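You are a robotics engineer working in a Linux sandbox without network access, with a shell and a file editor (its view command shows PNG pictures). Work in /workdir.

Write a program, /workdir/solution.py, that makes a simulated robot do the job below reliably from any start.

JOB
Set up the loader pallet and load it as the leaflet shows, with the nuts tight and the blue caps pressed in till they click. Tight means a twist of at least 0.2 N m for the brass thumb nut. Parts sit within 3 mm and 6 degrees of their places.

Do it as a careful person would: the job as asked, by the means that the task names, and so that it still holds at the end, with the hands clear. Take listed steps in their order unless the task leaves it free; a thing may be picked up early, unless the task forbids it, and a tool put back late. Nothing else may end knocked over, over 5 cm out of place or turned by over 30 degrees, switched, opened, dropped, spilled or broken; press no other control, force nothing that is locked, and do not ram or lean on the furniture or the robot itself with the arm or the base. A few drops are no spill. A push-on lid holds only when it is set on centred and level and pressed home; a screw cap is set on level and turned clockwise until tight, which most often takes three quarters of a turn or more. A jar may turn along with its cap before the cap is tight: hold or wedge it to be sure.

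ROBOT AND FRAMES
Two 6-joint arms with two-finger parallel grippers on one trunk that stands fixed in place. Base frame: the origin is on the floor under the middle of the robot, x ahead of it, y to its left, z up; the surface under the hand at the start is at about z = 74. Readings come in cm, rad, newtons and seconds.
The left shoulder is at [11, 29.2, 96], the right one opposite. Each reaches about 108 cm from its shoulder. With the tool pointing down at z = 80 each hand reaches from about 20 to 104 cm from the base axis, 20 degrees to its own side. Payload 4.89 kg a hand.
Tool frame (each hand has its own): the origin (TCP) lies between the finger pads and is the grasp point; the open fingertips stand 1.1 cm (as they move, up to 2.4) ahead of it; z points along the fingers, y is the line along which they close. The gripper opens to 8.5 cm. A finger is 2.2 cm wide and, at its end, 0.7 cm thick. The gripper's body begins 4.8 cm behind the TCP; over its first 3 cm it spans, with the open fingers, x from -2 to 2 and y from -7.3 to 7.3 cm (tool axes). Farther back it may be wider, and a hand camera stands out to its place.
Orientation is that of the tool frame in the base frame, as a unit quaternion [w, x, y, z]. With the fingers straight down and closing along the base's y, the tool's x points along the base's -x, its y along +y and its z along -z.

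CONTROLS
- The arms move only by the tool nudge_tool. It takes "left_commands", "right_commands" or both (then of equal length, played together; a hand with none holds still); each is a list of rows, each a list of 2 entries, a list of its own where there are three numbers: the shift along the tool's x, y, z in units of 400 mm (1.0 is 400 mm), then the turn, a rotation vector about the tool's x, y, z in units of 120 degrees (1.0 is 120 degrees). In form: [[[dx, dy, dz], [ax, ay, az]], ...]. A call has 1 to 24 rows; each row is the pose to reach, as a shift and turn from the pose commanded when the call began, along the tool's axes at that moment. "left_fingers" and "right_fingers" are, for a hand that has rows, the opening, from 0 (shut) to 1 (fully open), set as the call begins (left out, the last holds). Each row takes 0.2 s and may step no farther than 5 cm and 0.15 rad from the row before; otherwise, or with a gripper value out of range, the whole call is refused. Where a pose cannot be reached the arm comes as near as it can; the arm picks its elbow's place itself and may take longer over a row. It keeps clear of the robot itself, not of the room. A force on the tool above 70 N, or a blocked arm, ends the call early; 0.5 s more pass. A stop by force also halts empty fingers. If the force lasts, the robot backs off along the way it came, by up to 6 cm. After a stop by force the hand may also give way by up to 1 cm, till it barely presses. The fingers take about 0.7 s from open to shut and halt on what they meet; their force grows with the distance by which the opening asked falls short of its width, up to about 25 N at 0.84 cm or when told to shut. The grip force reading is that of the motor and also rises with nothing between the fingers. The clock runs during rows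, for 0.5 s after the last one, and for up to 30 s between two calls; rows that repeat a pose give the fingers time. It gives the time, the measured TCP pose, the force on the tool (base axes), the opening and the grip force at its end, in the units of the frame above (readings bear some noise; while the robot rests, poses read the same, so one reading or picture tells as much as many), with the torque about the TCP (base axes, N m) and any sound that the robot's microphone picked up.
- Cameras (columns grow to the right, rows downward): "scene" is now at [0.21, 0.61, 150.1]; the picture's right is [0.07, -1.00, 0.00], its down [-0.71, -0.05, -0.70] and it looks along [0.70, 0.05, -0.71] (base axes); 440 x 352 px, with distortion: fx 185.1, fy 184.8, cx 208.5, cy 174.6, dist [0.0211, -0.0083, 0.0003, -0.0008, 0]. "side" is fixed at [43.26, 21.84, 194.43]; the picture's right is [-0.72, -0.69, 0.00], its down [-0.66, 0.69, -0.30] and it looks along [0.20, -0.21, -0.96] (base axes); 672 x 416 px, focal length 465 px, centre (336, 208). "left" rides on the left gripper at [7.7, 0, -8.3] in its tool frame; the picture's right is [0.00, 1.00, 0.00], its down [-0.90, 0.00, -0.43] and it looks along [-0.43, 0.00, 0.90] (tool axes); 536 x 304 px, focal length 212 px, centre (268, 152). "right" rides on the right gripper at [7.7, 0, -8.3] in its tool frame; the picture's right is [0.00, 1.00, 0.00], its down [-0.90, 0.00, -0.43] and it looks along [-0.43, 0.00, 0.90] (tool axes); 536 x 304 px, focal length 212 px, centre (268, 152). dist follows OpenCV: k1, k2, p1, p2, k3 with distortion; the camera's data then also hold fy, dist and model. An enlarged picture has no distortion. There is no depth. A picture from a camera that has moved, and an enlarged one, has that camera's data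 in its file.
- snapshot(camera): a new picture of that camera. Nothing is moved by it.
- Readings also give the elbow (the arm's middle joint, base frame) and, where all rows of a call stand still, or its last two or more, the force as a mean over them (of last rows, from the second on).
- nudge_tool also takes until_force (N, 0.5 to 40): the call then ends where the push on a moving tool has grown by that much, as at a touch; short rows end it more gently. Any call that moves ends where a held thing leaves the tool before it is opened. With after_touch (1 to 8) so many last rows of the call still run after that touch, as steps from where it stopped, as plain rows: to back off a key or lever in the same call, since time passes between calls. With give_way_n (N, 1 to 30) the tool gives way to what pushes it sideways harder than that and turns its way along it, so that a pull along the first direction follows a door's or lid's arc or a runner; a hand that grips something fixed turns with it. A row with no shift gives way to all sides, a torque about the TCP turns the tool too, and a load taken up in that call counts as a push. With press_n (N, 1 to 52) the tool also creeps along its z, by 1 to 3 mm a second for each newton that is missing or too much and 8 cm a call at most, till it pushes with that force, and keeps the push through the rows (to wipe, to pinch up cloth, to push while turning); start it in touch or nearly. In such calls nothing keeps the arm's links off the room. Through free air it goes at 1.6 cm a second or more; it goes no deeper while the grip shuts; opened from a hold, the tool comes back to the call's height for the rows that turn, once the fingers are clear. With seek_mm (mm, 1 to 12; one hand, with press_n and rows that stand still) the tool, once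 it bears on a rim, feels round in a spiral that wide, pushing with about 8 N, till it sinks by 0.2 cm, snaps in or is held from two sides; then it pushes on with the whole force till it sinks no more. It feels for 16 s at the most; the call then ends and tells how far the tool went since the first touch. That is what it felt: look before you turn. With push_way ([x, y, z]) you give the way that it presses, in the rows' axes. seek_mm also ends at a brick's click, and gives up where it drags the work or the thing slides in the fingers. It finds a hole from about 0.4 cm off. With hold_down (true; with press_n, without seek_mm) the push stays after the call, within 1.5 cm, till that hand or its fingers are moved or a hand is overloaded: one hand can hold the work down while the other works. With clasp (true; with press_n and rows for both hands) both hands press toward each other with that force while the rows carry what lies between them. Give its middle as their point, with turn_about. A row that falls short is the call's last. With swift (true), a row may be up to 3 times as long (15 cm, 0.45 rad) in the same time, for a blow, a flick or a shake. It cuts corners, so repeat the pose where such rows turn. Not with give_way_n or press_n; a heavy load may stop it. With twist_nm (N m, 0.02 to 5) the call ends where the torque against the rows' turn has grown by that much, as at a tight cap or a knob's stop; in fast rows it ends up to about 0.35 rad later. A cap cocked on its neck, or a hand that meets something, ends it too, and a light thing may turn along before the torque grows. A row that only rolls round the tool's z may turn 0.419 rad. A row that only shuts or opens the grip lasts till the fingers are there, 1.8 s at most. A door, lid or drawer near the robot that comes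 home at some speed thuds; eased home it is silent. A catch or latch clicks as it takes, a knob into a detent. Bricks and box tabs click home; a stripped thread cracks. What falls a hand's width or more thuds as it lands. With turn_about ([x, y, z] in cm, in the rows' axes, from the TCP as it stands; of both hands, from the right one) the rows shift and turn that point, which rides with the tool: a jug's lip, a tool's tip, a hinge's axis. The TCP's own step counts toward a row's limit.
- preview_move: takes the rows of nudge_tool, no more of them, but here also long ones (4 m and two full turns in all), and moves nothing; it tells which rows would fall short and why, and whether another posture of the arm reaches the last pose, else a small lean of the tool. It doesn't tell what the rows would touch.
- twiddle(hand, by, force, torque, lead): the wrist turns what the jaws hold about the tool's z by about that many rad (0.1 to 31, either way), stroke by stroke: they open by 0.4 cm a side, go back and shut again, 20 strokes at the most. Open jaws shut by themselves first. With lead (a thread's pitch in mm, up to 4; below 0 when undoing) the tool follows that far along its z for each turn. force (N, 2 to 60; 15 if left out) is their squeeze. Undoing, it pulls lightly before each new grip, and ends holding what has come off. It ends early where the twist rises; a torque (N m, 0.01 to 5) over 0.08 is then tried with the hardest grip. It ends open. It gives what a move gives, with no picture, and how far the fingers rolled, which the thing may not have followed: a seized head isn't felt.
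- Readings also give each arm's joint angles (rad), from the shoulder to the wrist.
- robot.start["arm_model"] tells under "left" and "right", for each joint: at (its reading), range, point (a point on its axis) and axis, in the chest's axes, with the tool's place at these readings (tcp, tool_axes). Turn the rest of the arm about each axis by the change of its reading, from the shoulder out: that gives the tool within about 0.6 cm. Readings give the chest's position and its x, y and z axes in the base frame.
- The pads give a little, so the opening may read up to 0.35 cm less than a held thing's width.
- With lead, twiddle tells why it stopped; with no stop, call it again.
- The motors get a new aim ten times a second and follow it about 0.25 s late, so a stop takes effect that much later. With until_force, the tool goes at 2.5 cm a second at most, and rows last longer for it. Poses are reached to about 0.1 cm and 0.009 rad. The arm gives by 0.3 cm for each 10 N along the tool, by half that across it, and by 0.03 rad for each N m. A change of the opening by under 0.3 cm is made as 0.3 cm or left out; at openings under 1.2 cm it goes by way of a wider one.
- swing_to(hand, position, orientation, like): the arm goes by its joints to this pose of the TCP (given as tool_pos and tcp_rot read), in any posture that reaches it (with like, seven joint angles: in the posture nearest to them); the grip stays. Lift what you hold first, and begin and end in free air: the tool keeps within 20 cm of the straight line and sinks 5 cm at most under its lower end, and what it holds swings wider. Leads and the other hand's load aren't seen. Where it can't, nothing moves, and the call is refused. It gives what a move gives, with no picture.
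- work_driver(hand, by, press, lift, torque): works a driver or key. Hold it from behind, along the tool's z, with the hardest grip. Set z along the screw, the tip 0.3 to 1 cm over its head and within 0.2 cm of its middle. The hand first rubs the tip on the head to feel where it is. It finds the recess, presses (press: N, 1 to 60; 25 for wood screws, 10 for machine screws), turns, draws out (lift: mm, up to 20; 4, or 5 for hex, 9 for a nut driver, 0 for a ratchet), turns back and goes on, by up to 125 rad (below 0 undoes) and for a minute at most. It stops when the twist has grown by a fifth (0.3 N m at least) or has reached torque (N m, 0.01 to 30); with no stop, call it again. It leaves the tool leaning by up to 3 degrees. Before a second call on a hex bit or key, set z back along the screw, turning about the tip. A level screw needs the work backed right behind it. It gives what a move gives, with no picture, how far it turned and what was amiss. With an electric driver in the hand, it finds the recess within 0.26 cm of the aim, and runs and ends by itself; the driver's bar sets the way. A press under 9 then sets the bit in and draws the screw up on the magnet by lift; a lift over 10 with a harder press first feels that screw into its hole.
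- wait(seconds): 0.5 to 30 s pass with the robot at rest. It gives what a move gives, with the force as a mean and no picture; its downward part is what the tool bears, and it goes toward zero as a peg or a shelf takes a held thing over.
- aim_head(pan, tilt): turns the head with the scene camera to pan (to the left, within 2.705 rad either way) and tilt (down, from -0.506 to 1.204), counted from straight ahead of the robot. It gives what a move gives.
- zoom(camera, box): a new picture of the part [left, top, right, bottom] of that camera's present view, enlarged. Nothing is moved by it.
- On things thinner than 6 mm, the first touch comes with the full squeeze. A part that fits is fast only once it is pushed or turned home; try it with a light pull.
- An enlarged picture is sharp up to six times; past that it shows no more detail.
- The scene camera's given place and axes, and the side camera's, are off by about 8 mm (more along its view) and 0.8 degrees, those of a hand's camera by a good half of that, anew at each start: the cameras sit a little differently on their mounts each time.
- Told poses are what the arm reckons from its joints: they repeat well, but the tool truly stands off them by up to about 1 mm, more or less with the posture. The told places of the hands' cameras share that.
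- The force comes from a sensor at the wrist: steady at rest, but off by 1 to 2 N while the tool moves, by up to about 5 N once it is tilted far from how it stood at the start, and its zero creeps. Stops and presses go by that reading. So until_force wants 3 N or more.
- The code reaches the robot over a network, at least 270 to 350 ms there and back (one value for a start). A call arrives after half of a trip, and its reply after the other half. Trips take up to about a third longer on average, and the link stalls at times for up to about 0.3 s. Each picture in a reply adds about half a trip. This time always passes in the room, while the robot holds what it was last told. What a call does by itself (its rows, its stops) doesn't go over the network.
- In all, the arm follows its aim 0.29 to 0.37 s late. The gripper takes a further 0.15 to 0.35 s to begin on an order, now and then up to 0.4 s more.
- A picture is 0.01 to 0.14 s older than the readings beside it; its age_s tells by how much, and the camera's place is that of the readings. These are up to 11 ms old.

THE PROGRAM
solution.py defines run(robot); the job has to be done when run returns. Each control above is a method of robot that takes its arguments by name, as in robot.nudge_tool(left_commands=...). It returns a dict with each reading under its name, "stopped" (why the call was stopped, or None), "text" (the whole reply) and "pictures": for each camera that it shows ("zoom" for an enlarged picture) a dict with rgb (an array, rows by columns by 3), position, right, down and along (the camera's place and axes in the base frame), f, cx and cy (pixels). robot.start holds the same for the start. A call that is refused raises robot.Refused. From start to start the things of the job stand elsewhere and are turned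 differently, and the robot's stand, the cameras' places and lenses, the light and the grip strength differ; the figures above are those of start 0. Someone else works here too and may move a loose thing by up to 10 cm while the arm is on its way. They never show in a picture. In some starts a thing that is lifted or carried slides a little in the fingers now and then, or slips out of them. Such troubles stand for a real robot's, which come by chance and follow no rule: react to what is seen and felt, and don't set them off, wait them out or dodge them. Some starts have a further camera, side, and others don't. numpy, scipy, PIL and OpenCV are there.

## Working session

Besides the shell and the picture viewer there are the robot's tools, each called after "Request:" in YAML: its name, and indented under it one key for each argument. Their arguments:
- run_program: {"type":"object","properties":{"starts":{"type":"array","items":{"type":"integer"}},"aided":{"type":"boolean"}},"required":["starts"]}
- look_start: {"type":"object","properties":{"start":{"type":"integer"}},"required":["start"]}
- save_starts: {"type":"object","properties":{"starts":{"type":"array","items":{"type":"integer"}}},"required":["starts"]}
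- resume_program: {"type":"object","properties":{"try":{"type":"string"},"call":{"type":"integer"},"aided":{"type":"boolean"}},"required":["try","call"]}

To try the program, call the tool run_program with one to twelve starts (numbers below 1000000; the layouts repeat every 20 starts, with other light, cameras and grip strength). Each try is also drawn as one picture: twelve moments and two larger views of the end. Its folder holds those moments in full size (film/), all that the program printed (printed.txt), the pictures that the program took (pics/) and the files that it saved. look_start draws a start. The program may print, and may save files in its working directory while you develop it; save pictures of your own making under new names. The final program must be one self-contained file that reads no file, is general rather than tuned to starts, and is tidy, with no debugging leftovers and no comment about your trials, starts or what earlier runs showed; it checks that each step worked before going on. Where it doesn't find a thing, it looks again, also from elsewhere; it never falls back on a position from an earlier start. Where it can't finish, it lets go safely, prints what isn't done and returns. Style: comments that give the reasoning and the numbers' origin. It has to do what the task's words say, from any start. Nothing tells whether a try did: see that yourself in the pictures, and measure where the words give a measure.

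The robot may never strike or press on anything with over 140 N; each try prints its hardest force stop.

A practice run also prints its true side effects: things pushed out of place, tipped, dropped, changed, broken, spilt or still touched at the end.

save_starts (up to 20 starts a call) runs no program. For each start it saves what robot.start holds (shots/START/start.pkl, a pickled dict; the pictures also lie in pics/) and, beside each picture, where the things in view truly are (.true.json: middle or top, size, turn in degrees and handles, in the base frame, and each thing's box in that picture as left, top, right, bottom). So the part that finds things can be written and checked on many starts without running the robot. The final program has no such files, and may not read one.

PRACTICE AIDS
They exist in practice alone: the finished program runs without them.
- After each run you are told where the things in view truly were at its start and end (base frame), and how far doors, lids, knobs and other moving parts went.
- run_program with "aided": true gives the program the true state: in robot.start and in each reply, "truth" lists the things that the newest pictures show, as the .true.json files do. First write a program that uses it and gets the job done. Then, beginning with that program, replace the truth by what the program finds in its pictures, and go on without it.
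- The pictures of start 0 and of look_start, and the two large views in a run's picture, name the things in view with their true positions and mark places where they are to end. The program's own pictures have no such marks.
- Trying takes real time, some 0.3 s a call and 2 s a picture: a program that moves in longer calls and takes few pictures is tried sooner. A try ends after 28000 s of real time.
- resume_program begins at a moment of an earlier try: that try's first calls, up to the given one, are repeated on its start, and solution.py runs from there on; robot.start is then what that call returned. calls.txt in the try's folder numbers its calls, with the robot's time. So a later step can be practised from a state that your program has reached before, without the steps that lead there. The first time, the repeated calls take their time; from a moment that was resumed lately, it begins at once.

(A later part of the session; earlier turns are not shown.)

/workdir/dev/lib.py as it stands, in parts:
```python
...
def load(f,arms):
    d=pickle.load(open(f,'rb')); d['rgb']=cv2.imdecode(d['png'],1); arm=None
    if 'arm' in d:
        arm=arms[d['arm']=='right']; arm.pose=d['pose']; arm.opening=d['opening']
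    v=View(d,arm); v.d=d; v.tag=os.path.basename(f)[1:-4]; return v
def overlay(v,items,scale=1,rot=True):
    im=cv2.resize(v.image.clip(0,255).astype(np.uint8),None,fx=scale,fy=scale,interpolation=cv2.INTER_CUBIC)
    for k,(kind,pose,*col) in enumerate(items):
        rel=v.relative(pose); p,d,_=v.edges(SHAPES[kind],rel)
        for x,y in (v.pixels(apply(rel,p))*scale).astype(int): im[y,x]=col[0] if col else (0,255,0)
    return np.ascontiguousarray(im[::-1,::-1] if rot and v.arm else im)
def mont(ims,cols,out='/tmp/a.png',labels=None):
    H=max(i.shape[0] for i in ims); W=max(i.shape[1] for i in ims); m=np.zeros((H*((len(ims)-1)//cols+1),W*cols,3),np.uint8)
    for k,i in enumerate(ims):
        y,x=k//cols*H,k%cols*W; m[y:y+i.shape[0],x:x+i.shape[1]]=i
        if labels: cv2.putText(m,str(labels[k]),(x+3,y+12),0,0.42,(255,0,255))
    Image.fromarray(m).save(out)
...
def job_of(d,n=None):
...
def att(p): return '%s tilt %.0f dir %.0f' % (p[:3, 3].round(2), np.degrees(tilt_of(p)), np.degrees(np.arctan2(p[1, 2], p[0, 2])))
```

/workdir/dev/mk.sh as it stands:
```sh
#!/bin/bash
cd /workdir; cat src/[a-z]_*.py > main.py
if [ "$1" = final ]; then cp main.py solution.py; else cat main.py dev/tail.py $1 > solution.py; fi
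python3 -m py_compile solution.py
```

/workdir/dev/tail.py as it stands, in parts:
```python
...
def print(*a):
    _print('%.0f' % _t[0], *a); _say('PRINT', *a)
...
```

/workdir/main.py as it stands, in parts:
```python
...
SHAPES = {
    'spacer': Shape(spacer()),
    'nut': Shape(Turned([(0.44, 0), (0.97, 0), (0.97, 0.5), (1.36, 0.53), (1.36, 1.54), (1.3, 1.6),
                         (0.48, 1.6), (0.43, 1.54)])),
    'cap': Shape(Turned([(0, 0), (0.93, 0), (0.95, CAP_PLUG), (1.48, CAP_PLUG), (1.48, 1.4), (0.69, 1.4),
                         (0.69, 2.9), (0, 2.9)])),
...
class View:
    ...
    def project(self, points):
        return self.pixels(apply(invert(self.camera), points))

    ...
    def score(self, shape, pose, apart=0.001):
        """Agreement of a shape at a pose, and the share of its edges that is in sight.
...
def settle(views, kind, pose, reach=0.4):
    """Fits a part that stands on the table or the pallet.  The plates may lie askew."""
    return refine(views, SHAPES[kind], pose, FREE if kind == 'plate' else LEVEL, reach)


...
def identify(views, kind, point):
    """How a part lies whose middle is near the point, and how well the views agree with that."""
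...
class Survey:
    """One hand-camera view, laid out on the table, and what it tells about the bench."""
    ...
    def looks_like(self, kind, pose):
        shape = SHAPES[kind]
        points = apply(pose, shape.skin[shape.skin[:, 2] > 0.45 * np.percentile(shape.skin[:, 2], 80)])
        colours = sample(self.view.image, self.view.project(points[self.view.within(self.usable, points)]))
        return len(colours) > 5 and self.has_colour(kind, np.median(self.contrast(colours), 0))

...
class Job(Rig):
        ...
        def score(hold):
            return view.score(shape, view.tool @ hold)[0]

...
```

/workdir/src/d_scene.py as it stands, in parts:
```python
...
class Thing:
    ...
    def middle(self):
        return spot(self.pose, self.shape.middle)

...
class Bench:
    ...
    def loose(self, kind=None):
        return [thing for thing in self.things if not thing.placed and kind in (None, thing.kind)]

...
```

Request:
run_program:
  starts: [7,21,12,20,8,14,13,15]
  aided: true

```text
start 7: the program ran to its end; ended at 1634 s after 666 calls; force stops 0; side effects: none; picture: runs/018_start7/film.png
truly, at the start (base frame, cm): plate spacer middle [89.5, 13.2, 74.8], turned 84.0 degrees; plate spacer middle [52.3, -12.9, 74.8], turned -40.0 degrees; plate spacer middle [89.5, 20.7, 74.8], turned 43.0 degrees; plate spacer middle [48.2, 25.8, 74.8], turned 159.0 degrees; pocket plate middle [49.0, 17.6, 76.6], turned 118.0 degrees; pocket plate middle [50.5, -32.3, 76.5], turned 102.0 degrees; cast blank middle [79.4, 34.4, 77.7], turned -173.0 degrees; finished hub middle [85.2, -45.3, 77.6], turned -31.0 degrees; cast blank middle [69.2, 18.2, 77.7], turned 19.0 degrees; finished hub middle [65.5, -56.0, 77.6], turned -107.0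 degrees; cast blank middle [65.0, 35.9, 77.7], turned -178.0 degrees; finished hub middle [80.2, -59.8, 77.6], turned -73.0 degrees; yellow lot marker middle [71.1, -45.3, 76.9], turned 177.0 degrees; brass thumb nut middle [86.4, 3.1, 74.8], turned 131.0 degrees; brass thumb nut middle [59.9, 28.7, 74.8], turned 148.0 degrees; brass thumb nut middle [77.4, 12.0, 74.8], turned -78.0 degrees
truly, at the end (base frame, cm): plate spacer middle [64.6, -0.2, 75.9], turned 57.0 degrees; plate spacer middle [73.4, -27.8, 75.9], turned -70.0 degrees; plate spacer middle [73.4, -0.2, 75.9], turned 28.0 degrees; pocket plate middle [73.4, -14.0, 77.8], turned 90.0 degrees; pocket plate middle [64.6, -13.9, 77.8], turned 90.0 degrees; cast blank middle [64.6, -14.0, 78.9], turned 147.0 degrees; finished hub middle [73.4, -14.3, 78.8], turned 14.0 degrees; cast blank middle [64.6, -6.0, 78.9], turned -5.0 degrees; finished hub middle [73.5, -6.0, 78.8], turned -39.0 degrees; cast blank middle [64.6, -21.9, 78.9], turned 132.0 degrees; finished hub middle [73.4, -22.1, 78.8], turned -47.0 degrees; yellow lot marker middle [69.0, -31.9, 78.1], turned -90.0 degrees; brass thumb nut middle [73.4, -0.2, 78.0], turned -128.0 degrees; brass thumb nut middle [73.4, -27.8, 78.0], turned -132.0 degrees; brass thumb nut middle [64.6, -0.2, 78.0], turned -46.0 degrees; brass thumb nut middle [64.6, -27.8, 78.0], turned -69.0 degrees
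200 a spacer was missed by the fingers
1389 a marker has left the fingers
1432 a marker has left the fingers
1634 done

start 21: the program ran to its end; ended at 1597 s after 649 calls; force stops 0; side effects: none; picture: runs/018_start21/film.png
truly, at the start (base frame, cm): plate spacer middle [62.3, 33.5, 74.8], turned 170.0 degrees; plate spacer middle [52.0, 41.7, 74.8], turned 26.0 degrees; plate spacer middle [89.6, 28.3, 74.8], turned 95.0 degrees; plate spacer middle [93.8, 24.5, 74.8], turned 110.0 degrees; pocket plate middle [48.6, 28.1, 75.9], turned 115.0 degrees; pocket plate middle [59.9, -9.1, 76.3], turned -156.0 degrees; cast blank middle [76.2, 19.2, 77.7], turned 132.0 degrees; finished hub middle [85.0, -56.1, 77.6], turned 174.0 degrees; cast blank middle [74.1, 31.2, 77.7], turned -116.0 degrees; finished hub middle [57.9, -34.3, 77.6], turned -32.0 degrees; cast blank middle [73.6, 45.7, 77.7], turned 41.0 degrees; finished hub middle [54.8, -47.2, 77.6], turned -62.0 degrees; yellow lot marker middle [72.0, -29.6, 76.9], turned 76.0 degrees; brass thumb nut middle [81.1, 10.7, 74.8], turned -158.0 degrees; brass thumb nut middle [63.9, 42.5, 74.8], turned 162.0 degrees; brass thumb nut middle [67.0, 22.5, 74.8], turned -101.0 degrees
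truly, at the end (base frame, cm): plate spacer middle [64.6, -17.8, 75.9], turned 19.0 degrees; plate spacer middle [73.4, -17.8, 75.9], turned -4.0 degrees; plate spacer middle [64.6, 9.8, 75.9], turned 44.0 degrees; plate spacer middle [73.4, 9.8, 75.9], turned 125.0 degrees; pocket plate middle [64.5, -4.0, 77.8], turned 90.0 degrees; pocket plate middle [73.4, -4.1, 77.8], turned 90.0 degrees; cast blank middle [64.6, -12.1, 78.9], turned 105.0 degrees; finished hub middle [73.4, -4.1, 78.8], turned -143.0 degrees; cast blank middle [64.6, -4.0, 78.9], turned -146.0 degrees; finished hub middle [73.4, 4.0, 78.8], turned -3.0 degrees; cast blank middle [64.6, 3.9, 78.9], turned -3.0 degrees; finished hub middle [73.4, -12.1, 78.8], turned -20.0 degrees; yellow lot marker middle [69.0, -21.9, 78.1], turned 91.0 degrees; brass thumb nut middle [64.6, -17.8, 78.0], turned 175.0 degrees; brass thumb nut middle [73.4, 9.8, 78.0], turned -100.0 degrees; brass thumb nut middle [73.4, -17.8, 78.0], turned -152.0 degrees
210 a spacer has left the fingers
310 a spacer has left the fingers
400 a plate has left the fingers
970 a nut has left the fingers
1017 a nut has left the fingers
1052 a nut has left the fingers
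1597 done

start 12: the program ran to its end; ended at 1549 s after 560 calls; force stops 0; side effects: none; picture: runs/018_start12/film.png
truly, at the start (base frame, cm): plate spacer middle [65.3, 17.9, 74.8], turned -74.0 degrees; plate spacer middle [55.5, -5.6, 74.8], turned 172.0 degrees; plate spacer middle [84.9, 0.2, 74.8], turned -132.0 degrees; plate spacer middle [65.4, 34.8, 74.8], turned -94.0 degrees; pocket plate middle [56.0, 26.9, 76.0], turned -91.0 degrees; pocket plate middle [49.0, -29.4, 76.5], turned -74.0 degrees; cast blank middle [80.2, 12.9, 77.7], turned -46.0 degrees; finished hub middle [78.1, -51.6, 77.6], turned 72.0 degrees; cast blank middle [68.9, 10.5, 77.7], turned 166.0 degrees; finished hub middle [68.5, -38.9, 77.6], turned 172.0 degrees; cast blank middle [77.5, 46.3, 77.7], turned 111.0 degrees; finished hub middle [82.7, -62.8, 77.6], turned -9.0 degrees; yellow lot marker middle [85.6, -32.5, 76.9], turned 100.0 degrees; brass thumb nut middle [50.7, -7.1, 74.8], turned 167.0 degrees; brass thumb nut middle [83.7, 25.0, 74.8], turned 93.0 degrees; brass thumb nut middle [73.8, 24.7, 74.8], turned -147.0 degrees
truly, at the end (base frame, cm): plate spacer middle [64.6, -22.8, 76.0], turned -89.0 degrees; plate spacer middle [66.2, -12.9, 76.2], turned 128.0 degrees; plate spacer middle [64.6, 4.8, 76.0], turned -162.0 degrees; plate spacer middle [73.4, 4.8, 76.0], turned -148.0 degrees; pocket plate middle [53.4, -30.0, 76.3], turned 100.0 degrees; pocket plate middle [59.1, -57.6, 75.1], turned -20.0 degrees; cast blank middle [80.2, 12.9, 77.7], turned -46.0 degrees; finished hub middle [78.1, -51.6, 77.6], turned 72.0 degrees; cast blank middle [70.0, 16.9, 77.7], turned 166.0 degrees; finished hub middle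 [68.5, -38.9, 77.6], turned 172.0 degrees; cast blank middle [77.5, 46.3, 77.7], turned 111.0 degrees; finished hub middle [82.7, -62.8, 77.6], turned -9.0 degrees; yellow lot marker middle [85.6, -32.5, 76.9], turned 100.0 degrees; brass thumb nut middle [50.7, -7.1, 74.8], turned 167.0 degrees; brass thumb nut middle [83.7, 25.0, 74.8], turned 93.0 degrees; brass thumb nut middle [73.8, 24.7, 74.8], turned -147.0 degrees
217 a spacer has left the fingers
294 a spacer has left the fingers
518 something is in the way under a plate
872 a spacer has gone from its place
903 a spacer has gone from its place
934 a spacer has gone from its place
960 a spacer has gone from its place
1012 a spacer has gone from its place
1038 a spacer has gone from its place
1070 a spacer has gone from its place
1101 a spacer has gone from its place
1130 a spacer has gone from its place
1155 a spacer has gone from its place
1181 a spacer has gone from its place
1207 a spacer has gone from its place
1239 a spacer has gone from its place
1277 a spacer has gone from its place
1315 a spacer has gone from its place
1345 a spacer has gone from its place
1370 a spacer has gone from its place
1400 a spacer has gone from its place
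1423 a spacer has gone from its place
1454 a spacer has gone from its place
1483 a spacer has gone from its place
1513 a spacer has gone from its place
1543 a spacer has gone from its place
1543 giving up: too much has gone wrong
1549 not done: a spacer is not in place; a plate is not in place; a plate is not in place; a nut is not in place; a nut is not in place; a nut is not in place; a nut is not in place; a hub is not in place; a hub is not in place; a hub is not in place; a cap is not in place; a cap is not in place; a cap is not in place; a blank is not in place; a blank is not in place; a blank is not in place; a marker is not in place

start 20: the program ran to its end; ended at 1983 s after 836 calls; force stops 0; side effects: none; picture: runs/018_start20/film.png
truly, at the start (base frame, cm): plate spacer middle [62.2, 45.6, 74.8], turned 7.0 degrees; plate spacer middle [67.1, 23.7, 74.8], turned 174.0 degrees; plate spacer middle [96.5, 35.9, 74.8], turned 52.0 degrees; plate spacer middle [61.1, 35.8, 74.7], turned 92.0 degrees; pocket plate middle [63.8, 45.5, 76.0], turned -113.0 degrees; pocket plate middle [59.9, -21.7, 76.5], turned -80.0 degrees; cast blank middle [84.8, 24.3, 77.7], turned -99.0 degrees; finished hub middle [91.1, -24.2, 77.6], turned -26.0 degrees; cast blank middle [100.3, 27.2, 77.7], turned -14.0 degrees; finished hub middle [91.0, -34.0, 77.6], turned 81.0 degrees; cast blank middle [85.7, 42.0, 77.7], turned -91.0 degrees; finished hub middle [82.9, -44.1, 77.6], turned 92.0 degrees; yellow lot marker middle [63.0, -43.7, 76.9], turned 95.0 degrees; brass thumb nut middle [93.2, 40.3, 74.8], turned -87.0 degrees; brass thumb nut middle [63.9, 3.9, 74.8], turned 88.0 degrees; brass thumb nut middle [92.3, 52.8, 74.8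], turned 81.0 degrees
truly, at the end (base frame, cm): plate spacer middle [74.6, -12.8, 75.9], turned -39.0 degrees; plate spacer middle [83.5, 14.8, 75.9], turned 117.0 degrees; plate spacer middle [74.6, 14.8, 75.9], turned 23.0 degrees; pocket plate middle [74.6, 0.9, 77.8], turned -90.0 degrees; pocket plate middle [83.4, 1.0, 77.8], turned -90.0 degrees; cast blank middle [74.6, 8.8, 78.9], turned -115.0 degrees; finished hub middle [83.4, 1.1, 78.8], turned -25.0 degrees; cast blank middle [74.7, -7.1, 78.9], turned -38.0 degrees; finished hub middle [83.6, 9.0, 78.8], turned 80.0 degrees; cast blank middle [74.6, 0.9, 78.9], turned -125.0 degrees; finished hub middle [83.3, -6.8, 78.8], turned 124.0 degrees; yellow lot marker middle [79.0, -16.9, 78.1], turned 90.0 degrees; brass thumb nut middle [74.6, 14.8, 78.0], turned -76.0 degrees; brass thumb nut middle [74.6, -12.8, 78.0], turned 56.0 degrees; brass thumb nut middle [83.4, -12.8, 78.0], turned 13.0 degrees; brass thumb nut middle [83.4, 14.8, 78.0], turned 3.0 degrees
205 a spacer has left the fingers
435 a plate has left the fingers
848 a nut has left the fingers
1308 a hub has left the fingers
1360 a hub has left the fingers
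1393 a hub has left the fingers
1662 a hub has left the fingers
1983 done

start 8: the program ran to its end; ended at 1422 s after 574 calls; force stops 0; side effects: none; picture: runs/018_start8/film.png
truly, at the start (base frame, cm): plate spacer middle [93.7, -4.2, 74.8], turned -137.0 degrees; plate spacer middle [82.0, 40.9, 74.8], turned 76.0 degrees; plate spacer middle [86.7, 42.2, 74.8], turned -10.0 degrees; plate spacer middle [90.8, 38.4, 74.8], turned 160.0 degrees; pocket plate middle [63.4, 22.0, 76.0], turned -82.0 degrees; pocket plate middle [64.7, -19.3, 76.5], turned 46.0 degrees; cast blank middle [90.3, 10.2, 77.7], turned 107.0 degrees; finished hub middle [85.7, -32.1, 77.6], turned 22.0 degrees; cast blank middle [93.1, 23.7, 77.7], turned 46.0 degrees; finished hub middle [89.8, -43.9, 77.6], turned 124.0 degrees; cast blank middle [79.0, 12.9, 77.7], turned -106.0 degrees; finished hub middle [80.8, -61.0, 77.6], turned -50.0 degrees; yellow lot marker middle [94.5, -54.4, 76.9], turned 159.0 degrees; brass thumb nut middle [81.0, 36.4, 74.8], turned 33.0 degrees; brass thumb nut middle [54.0, -7.1, 74.8], turned 115.0 degrees; brass thumb nut middle [82.1, 22.7, 74.8], turned -159.0 degrees
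truly, at the end (base frame, cm): plate spacer middle [83.4, -22.8, 75.9], turned -153.0 degrees; plate spacer middle [74.7, 4.8, 75.9], turned 31.0 degrees; plate spacer middle [83.4, 4.8, 75.9], turned -30.0 degrees; plate spacer middle [74.7, -22.8, 75.9], turned 101.0 degrees; pocket plate middle [83.4, -9.0, 77.8], turned 90.0 degrees; pocket plate middle [74.7, -9.0, 77.8], turned 90.0 degrees; cast blank middle [90.3, 10.2, 77.7], turned 107.0 degrees; finished hub middle [83.4, -8.9, 78.8], turned 37.0 degrees; cast blank middle [93.1, 23.7, 77.7], turned 46.0 degrees; finished hub middle [83.5, -1.1, 78.8], turned 153.0 degrees; cast blank middle [85.0, 17.5, 77.7], turned -107.0 degrees; finished hub middle [83.5, -16.9, 78.8], turned -21.0 degrees; yellow lot marker middle [94.5, -54.4, 76.9], turned 159.0 degrees; brass thumb nut middle [74.6, 4.8, 78.0], turned 75.0 degrees; brass thumb nut middle [74.6, -22.8, 78.0], turned 85.0 degrees; brass thumb nut middle [83.4, -22.8, 78.0], turned 140.0 degrees
186 a spacer has left the fingers
603 a nut did not go in
1082 a hub has left the fingers
1141 a hub has left the fingers
1180 a hub has left the fingers
1327 a cap has left the fingers
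1411 giving up: no cap can be brought to its site
1422 not done: a cap is not in place; a blank is not in place; a blank is not in place; a blank is not in place; a marker is not in place

start 14: the program ran to its end; ended at 1862 s after 793 calls; force stops 0; side effects: none; picture: runs/018_start14/film.png
truly, at the start (base frame, cm): plate spacer middle [60.3, 41.9, 74.8], turned -177.0 degrees; plate spacer middle [49.8, 32.5, 74.8], turned 124.0 degrees; plate spacer middle [54.4, 44.9, 74.8], turned 73.0 degrees; plate spacer middle [73.5, 38.9, 74.8], turned 178.0 degrees; pocket plate middle [38.8, 19.9, 76.0], turned -93.0 degrees; pocket plate middle [38.7, -20.4, 76.5], turned -79.0 degrees; cast blank middle [61.0, 23.0, 77.7], turned -33.0 degrees; finished hub middle [66.0, -26.5, 77.6], turned -120.0 degrees; cast blank middle [60.8, 34.5, 77.7], turned -140.0 degrees; finished hub middle [84.6, -29.9, 77.6], turned -91.0 degrees; cast blank middle [61.9, 50.8, 77.7], turned 73.0 degrees; finished hub middle [62.8, -43.0, 77.6], turned 15.0 degrees; yellow lot marker middle [49.3, -35.5, 76.9], turned 102.0 degrees; brass thumb nut middle [42.3, 0.0, 74.8], turned -110.0 degrees; brass thumb nut middle [68.7, 25.8, 74.8], turned 92.0 degrees; brass thumb nut middle [72.1, 31.8, 74.8], turned 119.0 degrees
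truly, at the end (base frame, cm): plate spacer middle [63.3, -12.8, 75.9], turned 120.0 degrees; plate spacer middle [63.4, 14.8, 75.9], turned 102.0 degrees; plate spacer middle [54.6, 14.8, 75.9], turned 13.0 degrees; plate spacer middle [54.7, -12.8, 75.9], turned 133.0 degrees; pocket plate middle [63.4, 0.9, 77.8], turned -90.0 degrees; pocket plate middle [54.6, 0.9, 77.8], turned -90.0 degrees; cast blank middle [61.0, 23.0, 77.7], turned -33.0 degrees; finished hub middle [63.4, 0.9, 78.8], turned 19.0 degrees; cast blank middle [60.8, 34.5, 77.7], turned -140.0 degrees; finished hub middle [76.9, -12.8, 77.4], turned -26.0 degrees; cast blank middle [61.9, 50.8, 77.7], turned 73.0 degrees; finished hub middle [63.4, -7.1, 78.8], turned 50.0 degrees; yellow lot marker middle [49.3, -35.5, 76.9], turned 102.0 degrees; brass thumb nut middle [54.6, -12.8, 78.0], turned -138.0 degrees; brass thumb nut middle [63.4, -12.8, 78.0], turned -164.0 degrees; brass thumb nut middle [54.6, 14.8, 78.0], turned -159.0 degrees
174 a spacer has left the fingers
236 a spacer has left the fingers
1035 a hub has left the fingers
1130 a hub has left the fingers
1855 giving up: a hub is not to be found
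1862 not done: a hub is not in place; a cap is not in place; a cap is not in place; a cap is not in place; a blank is not in place; a blank is not in place; a blank is not in place; a marker is not in place

start 13: the program ran to its end; ended at 1950 s after 785 calls; force stops 0; side effects: lp rest1 on the floor; picture: runs/018_start13/film.png
truly, at the start (base frame, cm): plate spacer middle [79.7, 50.7, 74.8], turned -75.0 degrees; plate spacer middle [52.8, 40.7, 74.8], turned -146.0 degrees; plate spacer middle [89.9, 23.0, 74.8], turned 55.0 degrees; plate spacer middle [93.3, 34.7, 74.8], turned -29.0 degrees; pocket plate middle [50.9, 19.5, 76.5], turned -93.0 degrees; pocket plate middle [51.3, -14.5, 76.5], turned 74.0 degrees; cast blank middle [75.6, 20.5, 77.7], turned -148.0 degrees; finished hub middle [81.7, -24.5, 77.6], turned -79.0 degrees; cast blank middle [78.1, 32.1, 77.7], turned -166.0 degrees; finished hub middle [68.2, -28.8, 77.6], turned -91.0 degrees; cast blank middle [64.3, 49.7, 77.7], turned -29.0 degrees; finished hub middle [71.2, -57.3, 77.6], turned 18.0 degrees; yellow lot marker middle [78.2, -34.6, 76.9], turned 72.0 degrees; brass thumb nut middle [61.8, 21.9, 74.8], turned -99.0 degrees; brass thumb nut middle [48.0, 39.5, 74.8], turned 77.0 degrees; brass thumb nut middle [69.5, 34.8, 74.8], turned 68.0 degrees
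truly, at the end (base frame, cm): plate spacer middle [73.4, 14.7, 75.9], turned -165.0 degrees; plate spacer middle [64.6, -12.8, 75.9], turned 154.0 degrees; plate spacer middle [64.6, 14.8, 75.9], turned 71.0 degrees; plate spacer middle [73.4, -12.8, 75.9], turned -46.0 degrees; pocket plate middle [73.4, 0.9, 77.8], turned -90.0 degrees; pocket plate middle [64.6, 1.0, 77.8], turned 90.0 degrees; cast blank middle [75.6, 20.5, 77.7], turned -148.0 degrees; finished hub middle [73.4, -6.8, 78.8], turned -62.0 degrees; cast blank middle [78.1, 32.1, 77.7], turned -166.0 degrees; finished hub middle [73.2, 0.9, 78.8], turned -59.0 degrees; cast blank middle [64.3, 49.7, 77.7], turned -29.0 degrees; finished hub middle [72.4, -11.9, 82.4], turned 55.0 degrees; yellow lot marker middle [78.2, -34.6, 76.9], turned 72.0 degrees; brass thumb nut middle [73.4, 14.8, 78.0], turned 13.0 degrees; brass thumb nut middle [64.6, -12.8, 78.0], turned 124.0 degrees; brass thumb nut middle [64.6, 14.8, 78.0], turned 104.0 degrees
356 a plate has left the fingers
1094 a hub has left the fingers
1942 giving up: a hub is not to be found
1949 not done: a hub is not in place; a cap is not in place; a cap is not in place; a cap is not in place; a blank is not in place; a blank is not in place; a blank is not in place; a marker is not in place

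start 15: the program ran to its end; ended at 3117 s after 1231 calls; force stops 0; side effects: none; picture: runs/018_start15/film.png
truly, at the start (base frame, cm): plate spacer middle [90.9, 41.0, 74.8], turned -96.0 degrees; plate spacer middle [89.6, 17.4, 74.8], turned 166.0 degrees; plate spacer middle [77.3, 31.0, 74.8], turned 119.0 degrees; plate spacer middle [61.0, 26.2, 74.8], turned -51.0 degrees; pocket plate middle [59.4, 7.0, 76.5], turned -100.0 degrees; pocket plate middle [57.9, -30.9, 76.5], turned -95.0 degrees; cast blank middle [78.8, 18.6, 77.7], turned 8.0 degrees; finished hub middle [90.5, -34.8, 77.6], turned -77.0 degrees; cast blank middle [95.0, 25.6, 77.7], turned -77.0 degrees; finished hub middle [80.7, -39.3, 77.6], turned -1.0 degrees; cast blank middle [85.5, 33.4, 77.7], turned -90.0 degrees; finished hub middle [96.1, -54.7, 77.6], turned 108.0 degrees; yellow lot marker middle [72.3, -34.6, 76.9], turned 51.0 degrees; brass thumb nut middle [71.6, 22.3, 74.8], turned 160.0 degrees; brass thumb nut middle [56.4, 31.1, 74.8], turned 56.0 degrees; brass thumb nut middle [86.4, 22.9, 74.8], turned -86.0 degrees
truly, at the end (base frame, cm): plate spacer middle [83.3, -22.8, 75.9], turned -101.0 degrees; plate spacer middle [74.6, -22.8, 75.9], turned 166.0 degrees; plate spacer middle [74.6, 4.9, 75.9], turned 92.0 degrees; plate spacer middle [83.4, 4.8, 75.9], turned -37.0 degrees; pocket plate middle [74.6, -8.9, 77.8], turned -90.0 degrees; pocket plate middle [83.4, -9.0, 77.8], turned -90.0 degrees; cast blank middle [74.6, -1.1, 78.9], turned 2.0 degrees; finished hub middle [83.4, -16.9, 78.8], turned -66.0 degrees; cast blank middle [74.6, -9.1, 78.9], turned -109.0 degrees; finished hub middle [83.3, -1.0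, 78.8], turned -47.0 degrees; cast blank middle [74.5, -17.0, 78.9], turned -31.0 degrees; finished hub middle [83.4, -9.0, 78.8], turned 135.0 degrees; yellow lot marker middle [79.0, -26.9, 78.1], turned -90.0 degrees; brass thumb nut middle [83.4, 4.8, 78.0], turned -153.0 degrees; brass thumb nut middle [74.6, 4.8, 78.0], turned 159.0 degrees; brass thumb nut middle [83.4, -22.8, 78.0], turned -6.0 degrees
739 a nut has left the fingers
1320 a hub has left the fingers
1566 a blank has left the fingers
1934 a blank has left the fingers
2621 there is no room to put down a marker
2689 there is no room to put down a marker
3049 a marker has left the fingers
3117 done
```

```bash
cd /workdir; f() { grep '#' runs/018_start$1/moves.txt | grep -v 'STEP\|SITE\|PLACED\|INSERT' | cut -c1-170; }; echo == 12; f 12 | sed -n '8,60p'; echo == 8; f 8 | tail -12; echo == 13; f 13 | grep -A8 'DROP plate'
```

```text
== 12
   # HOLD 050_place spacer [ 0.07  0.   -0.   -0.   -0.   -0.  ] [0.56 0.77]
   # PICK spacer right cost 0.03 [55.52 -5.58 74.  ] tilt 0 dir -44 lean 0 width 2.0 bbbccchhhmnnnnppss
   # DROP spacer [ 70.53 -19.87  83.  ] tilt 0 dir 5 row 4 of 6
   # PRINT a spacer has left the fingers
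   # STRAY 057_look spacer [ 66.2 -13.2] 0.65
   # STRAY 058_look spacer [ 66.2 -13. ] 0.81
   # IDENT 059_examine spacer at [ 66.21 -12.96  76.  ] -> [ 65.53 -13.35  76.33] tilt 92 dir 38 score 0.40 cpu 4
   # STRAY 061_look spacer [ 41.9 -27.2] 0.18 [ 41.7 -25.4] 0.59 [38.8 -7.1] 0.11 [52.5  0.9] 0.58
   # IDENT 063_examine spacer at [ 41.67 -25.4   74.8 ] -> [ 41.77 -24.98  75.4 ] tilt 79 dir 16 score 0.43 cpu 4
   # PICK spacer right cost 1.12 [65.43 17.97 74.  ] tilt 0 dir -52 lean 0 width 2.0 bbbccchhhmnnnnppss
   # HOLD 066_place spacer [ 0.12 -0.03  0.    0.   -0.    0.  ] [0.33 0.78]
   # PICK plate right cost 0.05 [ 48.96 -29.31  75.26] tilt 0 dir 101 lean 0 width 1.2 bbbccchhhmnnnnpps
   # REST plate ('[ 59.12 -57.63  74.  ] tilt 0 dir 0', 'lean 0 cost 0.04') cpu 0
   # HOLD 069_set_aside plate [ 0.04  0.01 -0.01  0.57 -0.67  0.69] [0.64 0.84]
   # PICK plate left cost 0.04 [56.1  26.88 74.81] tilt 3 dir 73 lean 3 width 1.2 bbbccchhhmnnnnpp
   # REST plate ('[71.12 -8.43 75.2 ] tilt 0 dir 0', 'lean 0 cost 0.11') cpu 0
   # HOLD 093_set_aside plate [ 0.04  0.   -0.03  0.21  0.26 -0.31] [0.69 0.85]
   # PRINT something is in the way under a plate
   # REST plate ('[ 53.12 -30.03  75.4 ] tilt 0 dir 0', 'lean 0 cost 0.34') cpu 0
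   # HOLD 094_set_aside plate [-0.19  0.01 -0.03  0.28  5.29 -1.63] [0.31 0.74]
   # STRAY 099_look spacer [55.6 -2.9] 0.13
   # IDENT 101_examine spacer at [55.63 -2.86 74.8 ] -> [56.78 -1.23 74.27] tilt 66 dir 0 score 0.14 cpu 4
   # STRAY 103_look spacer [39.4 10.1] 0.13 [41.5 11.3] 0.37 [38.2 11.9] 0.13 [38.6 12.8] 0.15 [39.8 13.4] 0.11 [58.4 27.7] 0.21
   # IDENT 105_examine spacer at [45.06 33.76 74.8 ] -> [43.78 34.35 75.99] tilt 60 dir -155 score 0.03 cpu 4
   # IDENT 107_examine spacer at [41.45 11.3  74.8 ] -> [43.42 12.64 74.17] tilt 93 dir -180 score 0.30 cpu 4
   # IDENT 109_examine spacer at [58.35 27.73 74.8 ] -> [59.31 28.85 75.03] tilt 94 dir -177 score 0.08 cpu 4
   # IDENT 111_examine spacer at [60.54 31.92 74.8 ] -> [58.29 30.14 74.25] tilt 60 dir 18 score 0.03 cpu 4
   # STRAY 113_look spacer [38.9 25.4] 0.22 [38.7 26.3] 0.17 [38.4 32.3] 0.38
   # IDENT 115_examine spacer at [38.39 32.26 74.8 ] -> [38.93 31.97 75.68] tilt 74 dir 0 score 0.07 cpu 3
   # IDENT 117_examine spacer at [38.89 25.42 74.8 ] -> [39.11 25.41 77.43] tilt 56 dir -4 score 0.13 cpu 4
   # STRAY 123_look spacer [67.3 29.6] 0.14 [64.8 31.6] 0.22
   # IDENT 125_examine spacer at [64.78 31.61 74.8 ] -> [63.57 30.73 75.29] tilt 75 dir -16 score 0.01 cpu 4
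   # IDENT 127_examine spacer at [67.33 29.63 74.8 ] -> [64.92 29.   74.74] tilt 89 dir -0 score 0.01 cpu 4
   # STRAY 133_look spacer [ 41.4 -35.7] 0.44 [ 41.2 -16.4] 0.11 [ 41.6 -14. ] 0.15 [ 41.3 -12.8] 0.13
   # IDENT 135_examine spacer at [ 41.35 -35.67  74.8 ] -> [ 43.12 -37.3   74.99] tilt 90 dir -179 score 0.31 cpu 4
   # IDENT 137_examine spacer at [ 41.58 -14.03  74.8 ] -> [ 43.46 -13.16  74.26] tilt 91 dir -180 score 0.12 cpu 4
   # IDENT 139_examine spacer at [ 41.16 -16.37  74.8 ] -> [ 40.41 -16.86  78.15] tilt 83 dir 1 score 0.14 cpu 4
   # STRAY 141_look spacer [ 41.3 -12.6] 0.19 [ 41.3 -11.2] 0.38 [46.1 -4.4] 0.17 [46.  -1.7] 0.11 [41.4 -0.9] 0.23 [47.5 -0.4] 0.23
   # STRAY 142_look spacer [ 41.8 -29.8] 0.13 [ 38.5 -12.7] 0.19 [ 39.7 -12. ] 0.16 [ 38.2 -11.1] 0.13
   # IDENT 143_examine spacer at [54.54  2.95 74.8 ] -> [54.62  2.56 77.7 ] tilt 59 dir 89 score 0.03 cpu 4
   # IDENT 145_examine spacer at [46.51  0.9  74.8 ] -> [46.7   0.73 77.04] tilt 91 dir -135 score 0.00 cpu 4
   # IDENT 147_examine spacer at [ 41.28 -11.2   74.8 ] -> [ 40.37 -11.62  74.34] tilt 64 dir -11 score 0.18 cpu 4
   # IDENT 149_examine spacer at [41.4  -0.93 74.8 ] -> [40.8   0.46 75.93] tilt 94 dir 0 score 0.14 cpu 4
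   # STRAY 153_look spacer [ 66.7 -12.5] 0.25
   # IDENT 155_examine spacer at [ 66.68 -12.53  76.  ] -> [ 66.72 -12.46  76.16] tilt 87 dir -143 score 0.48 cpu 4
   # PICK spacer right cost 1.37 [ 66.72 -12.46  76.2 ] tilt 90 dir -143 lean 14 width 2.0 bbbccchhhmnnnnpps
   # PRINT a spacer has gone from its place
   # STRAY 158_look spacer [ 66.4 -13.1] 0.65 [46.6 14.7] 0.15
   # IDENT 160_examine spacer at [ 66.43 -13.14  76.  ] -> [ 65.58 -13.41  76.42] tilt 92 dir 37 score 0.55 cpu 4
   # PICK spacer right cost 1.46 [ 65.58 -13.41  76.2 ] tilt 90 dir 37 lean 14 width 2.0 bbbccchhhmnnnnpps
   # PRINT a spacer has gone from its place
   # STRAY 163_look spacer [ 66.6 -13.3] 0.39 [ 65.9 -12.8] 0.12
   # IDENT 165_examine spacer at [ 66.63 -13.35  76.  ] -> [ 65.58 -13.35  76.27] tilt 92 dir 37 score 0.66 cpu 3
== 8
   # IDENT 106_examine cap at [ 75.58 -17.47  76.38] -> [ 75.71 -18.64  76.03] tilt 67 dir 88 score 0.72 cpu 3
   # STRAY 108_look cap [ 75.7 -17.4] 0.88
   # STRAY 109_look cap [ 75.7 -17.4] 0.83
   # IDENT 110_examine cap at [ 75.69 -17.36  76.38] -> [ 75.7  -18.63  76.04] tilt 67 dir 89 score 0.72 cpu 3
   # STRAY 112_look cap [ 75.7 -17.4] 0.89
   # STRAY 113_look cap [ 75.7 -17.4] 0.82
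   # IDENT 114_examine cap at [ 75.69 -17.35  76.38] -> [ 75.7  -18.65  76.01] tilt 67 dir 88 score 0.71 cpu 3
   # STRAY 116_look cap [ 75.7 -17.4] 0.88
   # STRAY 117_look cap [ 75.7 -17.4] 0.83
   # IDENT 118_examine cap at [ 75.68 -17.39  76.38] -> [ 75.73 -18.66  76.04] tilt 67 dir 89 score 0.73 cpu 3
   # PRINT giving up: no cap can be brought to its site
   # PRINT not done: a cap is not in place; a blank is not in place; a blank is not in place; a blank is not in place; a marker is not in place
== 13
   # DROP plate [59.21 -5.2  82.52] tilt 0 dir 157 row 2 of 5
   # PRINT a plate has left the fingers
   # PICK plate right cost 0.04 [ 56.62 -12.98  74.78] tilt 11 dir -179 lean 11 width 1.2 bbbccchhhmnnnnp
   # HOLD 060_place plate [-0.02  0.02 -0.02  0.21  0.03 -0.06] [0.79 0.8 ]
   # PICK nut left cost 0.00 [69.53 34.76 74.  ] tilt 0 dir 113 lean 0 width 2.7 bbbccchhhmnnnn
   # HOLD 063_place nut [ 0.05 -0.02  0.   -0.   -0.    0.  ] [0.45 0.52]
   # TIGHT True
   # PICK nut left cost 0.00 [67.02 26.39 74.  ] tilt 0 dir 160 lean 0 width 2.7 bbbccchhhmnnn
   # HOLD 065_place nut [ 0.13 -0.02  0.    0.   -0.    0.  ] [0.33 0.58]
```

View /workdir/runs/018_start13/film.png

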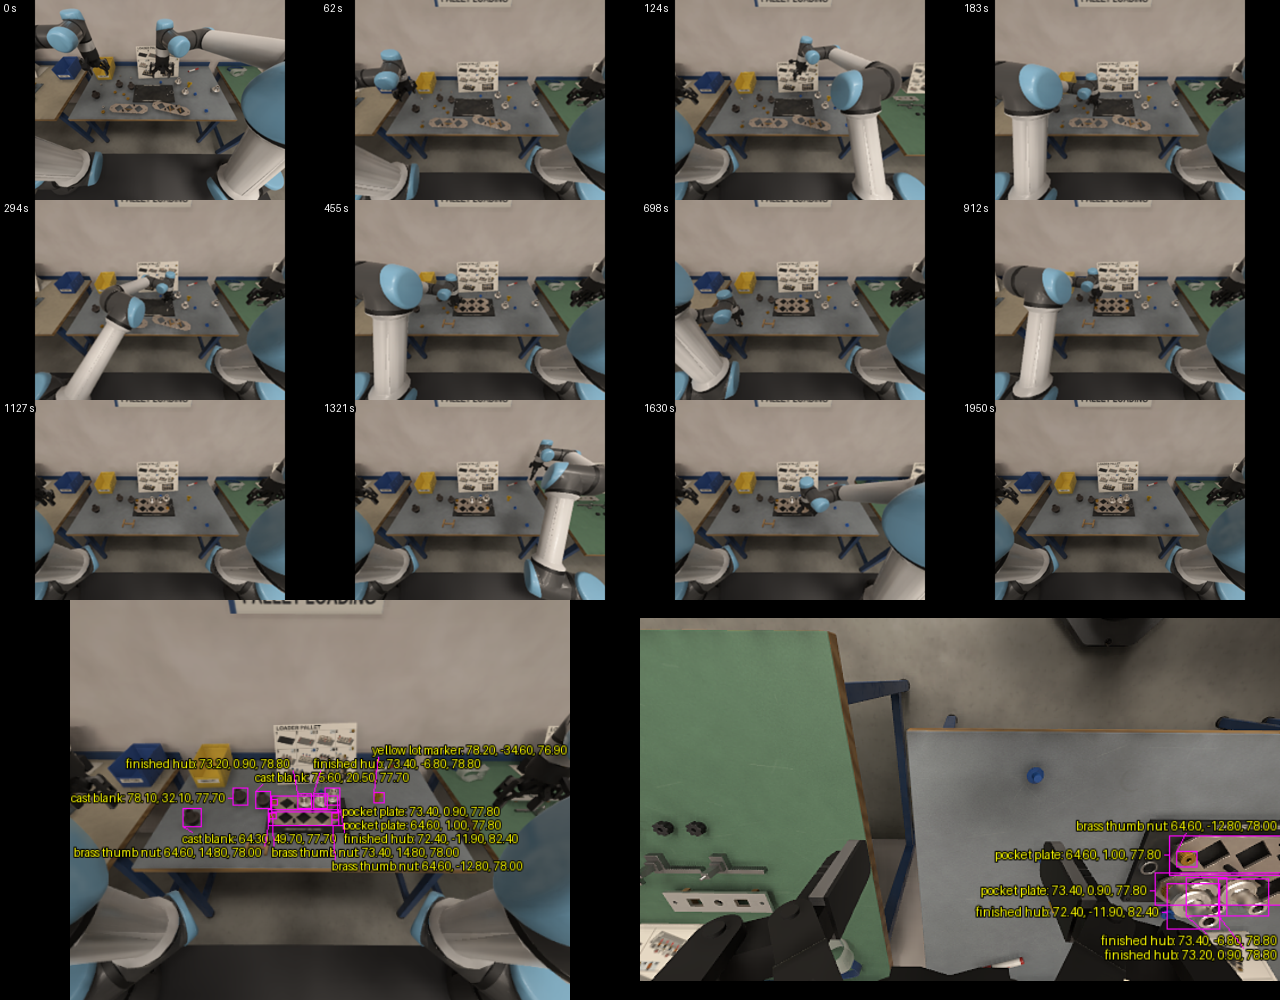

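```bash
cd /workdir/dev; ./mk.sh; cat > t36.py <<'EOF'
from lib import *
d='018_start12'; ims=[]; labs=[]
J=job_of(d,157); B=J.bench
for n,p in ((59,(66.21,-12.96,76)),(63,(41.67,-25.4,74.8)),(155,(66.68,-12.53,76)),(160,(66.43,-13.14,76))):
    vs=[load(f'/workdir/runs/{d}/v%03d_examine.pkl'%(n+j),J.arms) for j in (0,1)]
    pose,s=identify(vs,'spacer',np.array(p)); print(n,att(pose),[round(v.score(SHAPES['spacer'],pose,0.15)[0],2) for v in vs])
    ims+=[overlay(v,[('spacer',pose)])[30:270,110:430] for v in vs]; labs+=[v.tag for v in vs]
for n in (157,162,167):
    J=job_of(d,n); B=J.bench; t=B.loose('spacer')[0]
    v=load(glob.glob(f'/workdir/runs/{d}/v{n:03d}_*.pkl')[0],J.arms); S=Survey(v,B)
    pose=settle([v],t.kind,t.pose); print(v.tag,v.score(t.shape,pose),S.looks_like('spacer',pose))
    c=v.project(t.middle[None])[0]
    ims.append(cv2.resize(cv2.getRectSubPix(overlay(v,[('spacer',pose)],rot=False),(80,60),tuple(map(float,c))),None,fx=4,fy=4)); labs.append(v.tag)
d='018_start8'; J=job_of(d,999); B=J.bench; P=J.planner
v=load(f'/workdir/runs/{d}/v118_examine.pkl',J.arms); ims.append(overlay(v,[])[30:270,110:430]); labs.append('8')
mont(ims,4,labels=labs)
EOF
python3 t36.py
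```

```text
59 [ 65.53 -13.36  76.34] tilt 93 dir 38 [0.8, 0.36]
63 [ 41.75 -24.95  75.46] tilt 79 dir 16 [0.51, 0.42]
155 [ 66.72 -12.46  76.16] tilt 87 dir -143 [0.69, 0.49]
160 [ 65.59 -13.41  76.43] tilt 92 dir 37 [0.63, 0.56]
157_pick (0.5035202626443939, np.float64(1.0)) False
162_pick (0.46114392788161007, np.float64(1.0)) False
167_pick (0.4982797484553553, np.float64(1.0)) False
```

View /tmp/a.png

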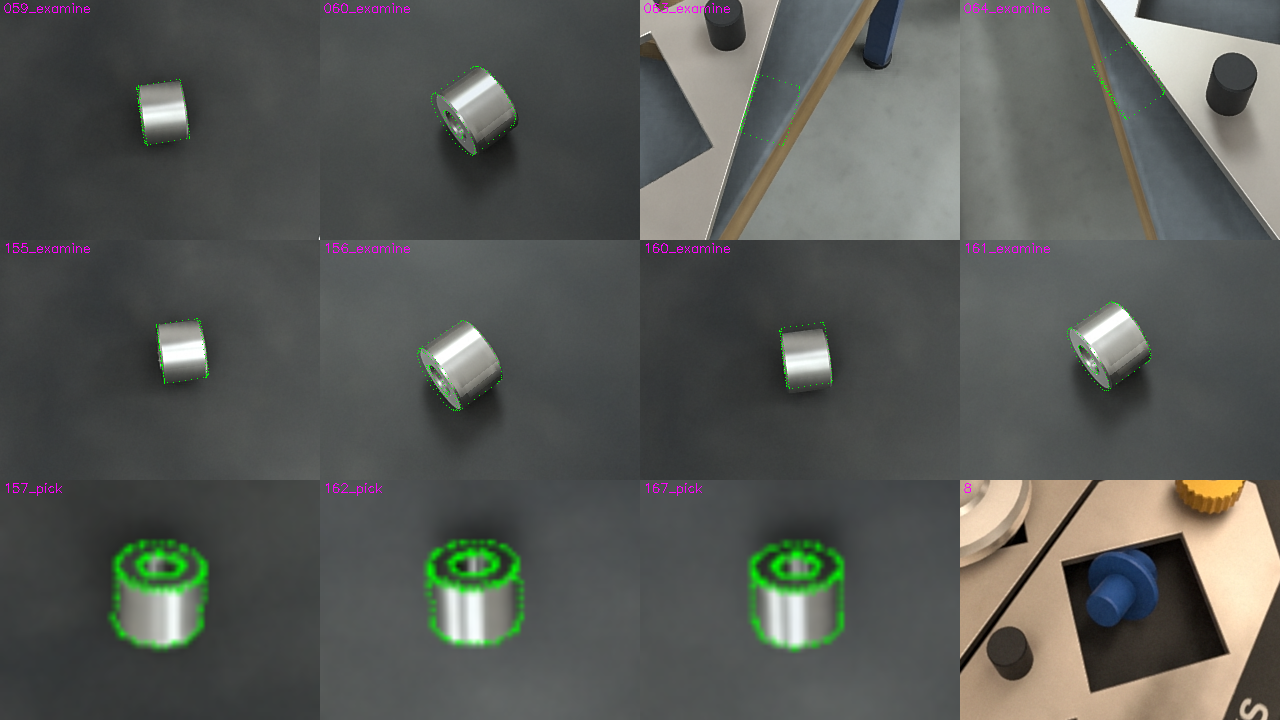

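```bash
cd /workdir; for d in runs/01[3578]_*; do [ -f $d/moves.txt ] || continue; grep '#' $d/moves.txt | grep 'DROP\|PRINT\|PICK' | awk -v d=$d '/PICK/{n++; last=$0} /DROP/{inj=1; next} /PRINT/{ if ($0 ~ /left the fingers/ && inj) {inj=0} else if ($0 !~ /done|giving/) {s=$0; sub(/.*PRINT/,"",s); out=out " |" n s}} END{print d, n, substr(out,1,260)}'; done; grep -c . runs/015_start20/moves.txt; grep -h 'left the\|slid' runs/015_*/printed.txt runs/013_*/printed.txt | head -20
```

```text
runs/013_start1  
runs/013_start11  
runs/013_start12  
runs/013_start13  
runs/013_start16  
runs/013_start19  
runs/013_start2  
runs/013_start5  
runs/013_start6  
runs/013_start7  
runs/013_start8  
runs/013_start9  
runs/015_start20 12  |8 the left arm was stopped: stopped in row 5 (left hand): the held thing left the tool; the commanded pose is now the measured one |8 a nut has left the fingers |10 a nut did not take the thread |10 a nut did not take the thread |10 a nut did not take the th
runs/015_start21 36  |6 the right arm was stopped: stopped in row 9 (right hand): the held thing left the tool; the commanded pose is now the measured one |6 a plate has left the fingers |7 a plate did not go in |9 the left arm was stopped: stopped in row 11 (left hand): the held
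runs/015_start24 21 
runs/015_start27 22 
runs/015_start28 21  |14 a hub does not show at its site
runs/015_start30 22 
runs/015_start34 23 
runs/015_start36 22  |17 the fingers met something on their way to a cap |22 a marker did not go in |22 a marker did not go in |22 a marker did not go in |22 a marker did not go in |22 a marker did not go in
runs/015_start37 22  |7 the left arm was stopped: stopped in row 3 (left hand): the held thing left the tool; the commanded pose is now the measured one |7 a nut has left the fingers
runs/015_start38 22  |7 the left arm was stopped: stopped in row 5 (left hand): the held thing left the tool; the commanded pose is now the measured one |7 a nut has left the fingers
runs/017_start11 28  |18 a cap has left the fingers |25 a blank has left the fingers |28 a marker did not go in
runs/017_start12 5 
runs/017_start13 7  |1 a spacer was missed by the fingers
runs/017_start14 17 
runs/017_start15 27  |4 a spacer has left the fingers |5 a spacer was missed by the fingers |27 a blank has left the fingers
runs/017_start20 8 
runs/017_start21 8  |1 a spacer was missed by the fingers |8 a spacer has gone from its place
runs/017_start7 4  |2 a spacer was missed by the fingers |4 a spacer has gone from its place
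runs/017_start8 23  |8 a nut has left the fingers |13 a nut has left the fingers |21 a cap has left the fingers |22 a cap was missed by the fingers |23 a cap was missed by the fingers
runs/017_start9 31  |11 a nut has left the fingers |15 there is no room to put down a nut |22 a cap has left the fingers
runs/018_start12 30  |7 something is in the way under a plate |8 a spacer has gone from its place |9 a spacer has gone from its place |10 a spacer has gone from its place |11 a spacer has gone from its place |12 a spacer has gone from its place |13 a spacer has gone from its plac
runs/018_start13 14 
runs/018_start14 17 
runs/018_start15 40  |32 there is no room to put down a marker |33 there is no room to put down a marker
runs/018_start20 31  |19 a hub has left the fingers |20 a hub has left the fingers
runs/018_start21 26  |15 a nut has left the fingers
runs/018_start7 26  |2 a spacer was missed by the fingers
runs/018_start8 21  |9 a nut did not go in |14 a hub has left the fingers |16 a hub has left the fingers
576
385 the left arm was stopped: stopped in row 5 (left hand): the held thing left the tool; the commanded pose is now the measured one
385 a nut has left the fingers
1173 the left arm was stopped: stopped in row 4 (left hand): the held thing left the tool; the commanded pose is now the measured one
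1173 a nut has left the fingers
342 the right arm was stopped: stopped in row 9 (right hand): the held thing left the tool; the commanded pose is now the measured one
342 a plate has left the fingers
562 the left arm was stopped: stopped in row 11 (left hand): the held thing left the tool; the commanded pose is now the measured one
562 a nut has left the fingers
842 the left arm was stopped: stopped in row 3 (left hand): the held thing left the tool; the commanded pose is now the measured one
842 a blank has left the fingers
887 the left arm was stopped: stopped in row 4 (left hand): the held thing left the tool; the commanded pose is now the measured one
887 a blank has left the fingers
363 the left arm was stopped: stopped in row 3 (left hand): the held thing left the tool; the commanded pose is now the measured one
363 a nut has left the fingers
352 the left arm was stopped: stopped in row 5 (left hand): the held thing left the tool; the commanded pose is now the measured one
352 a nut has left the fingers
```

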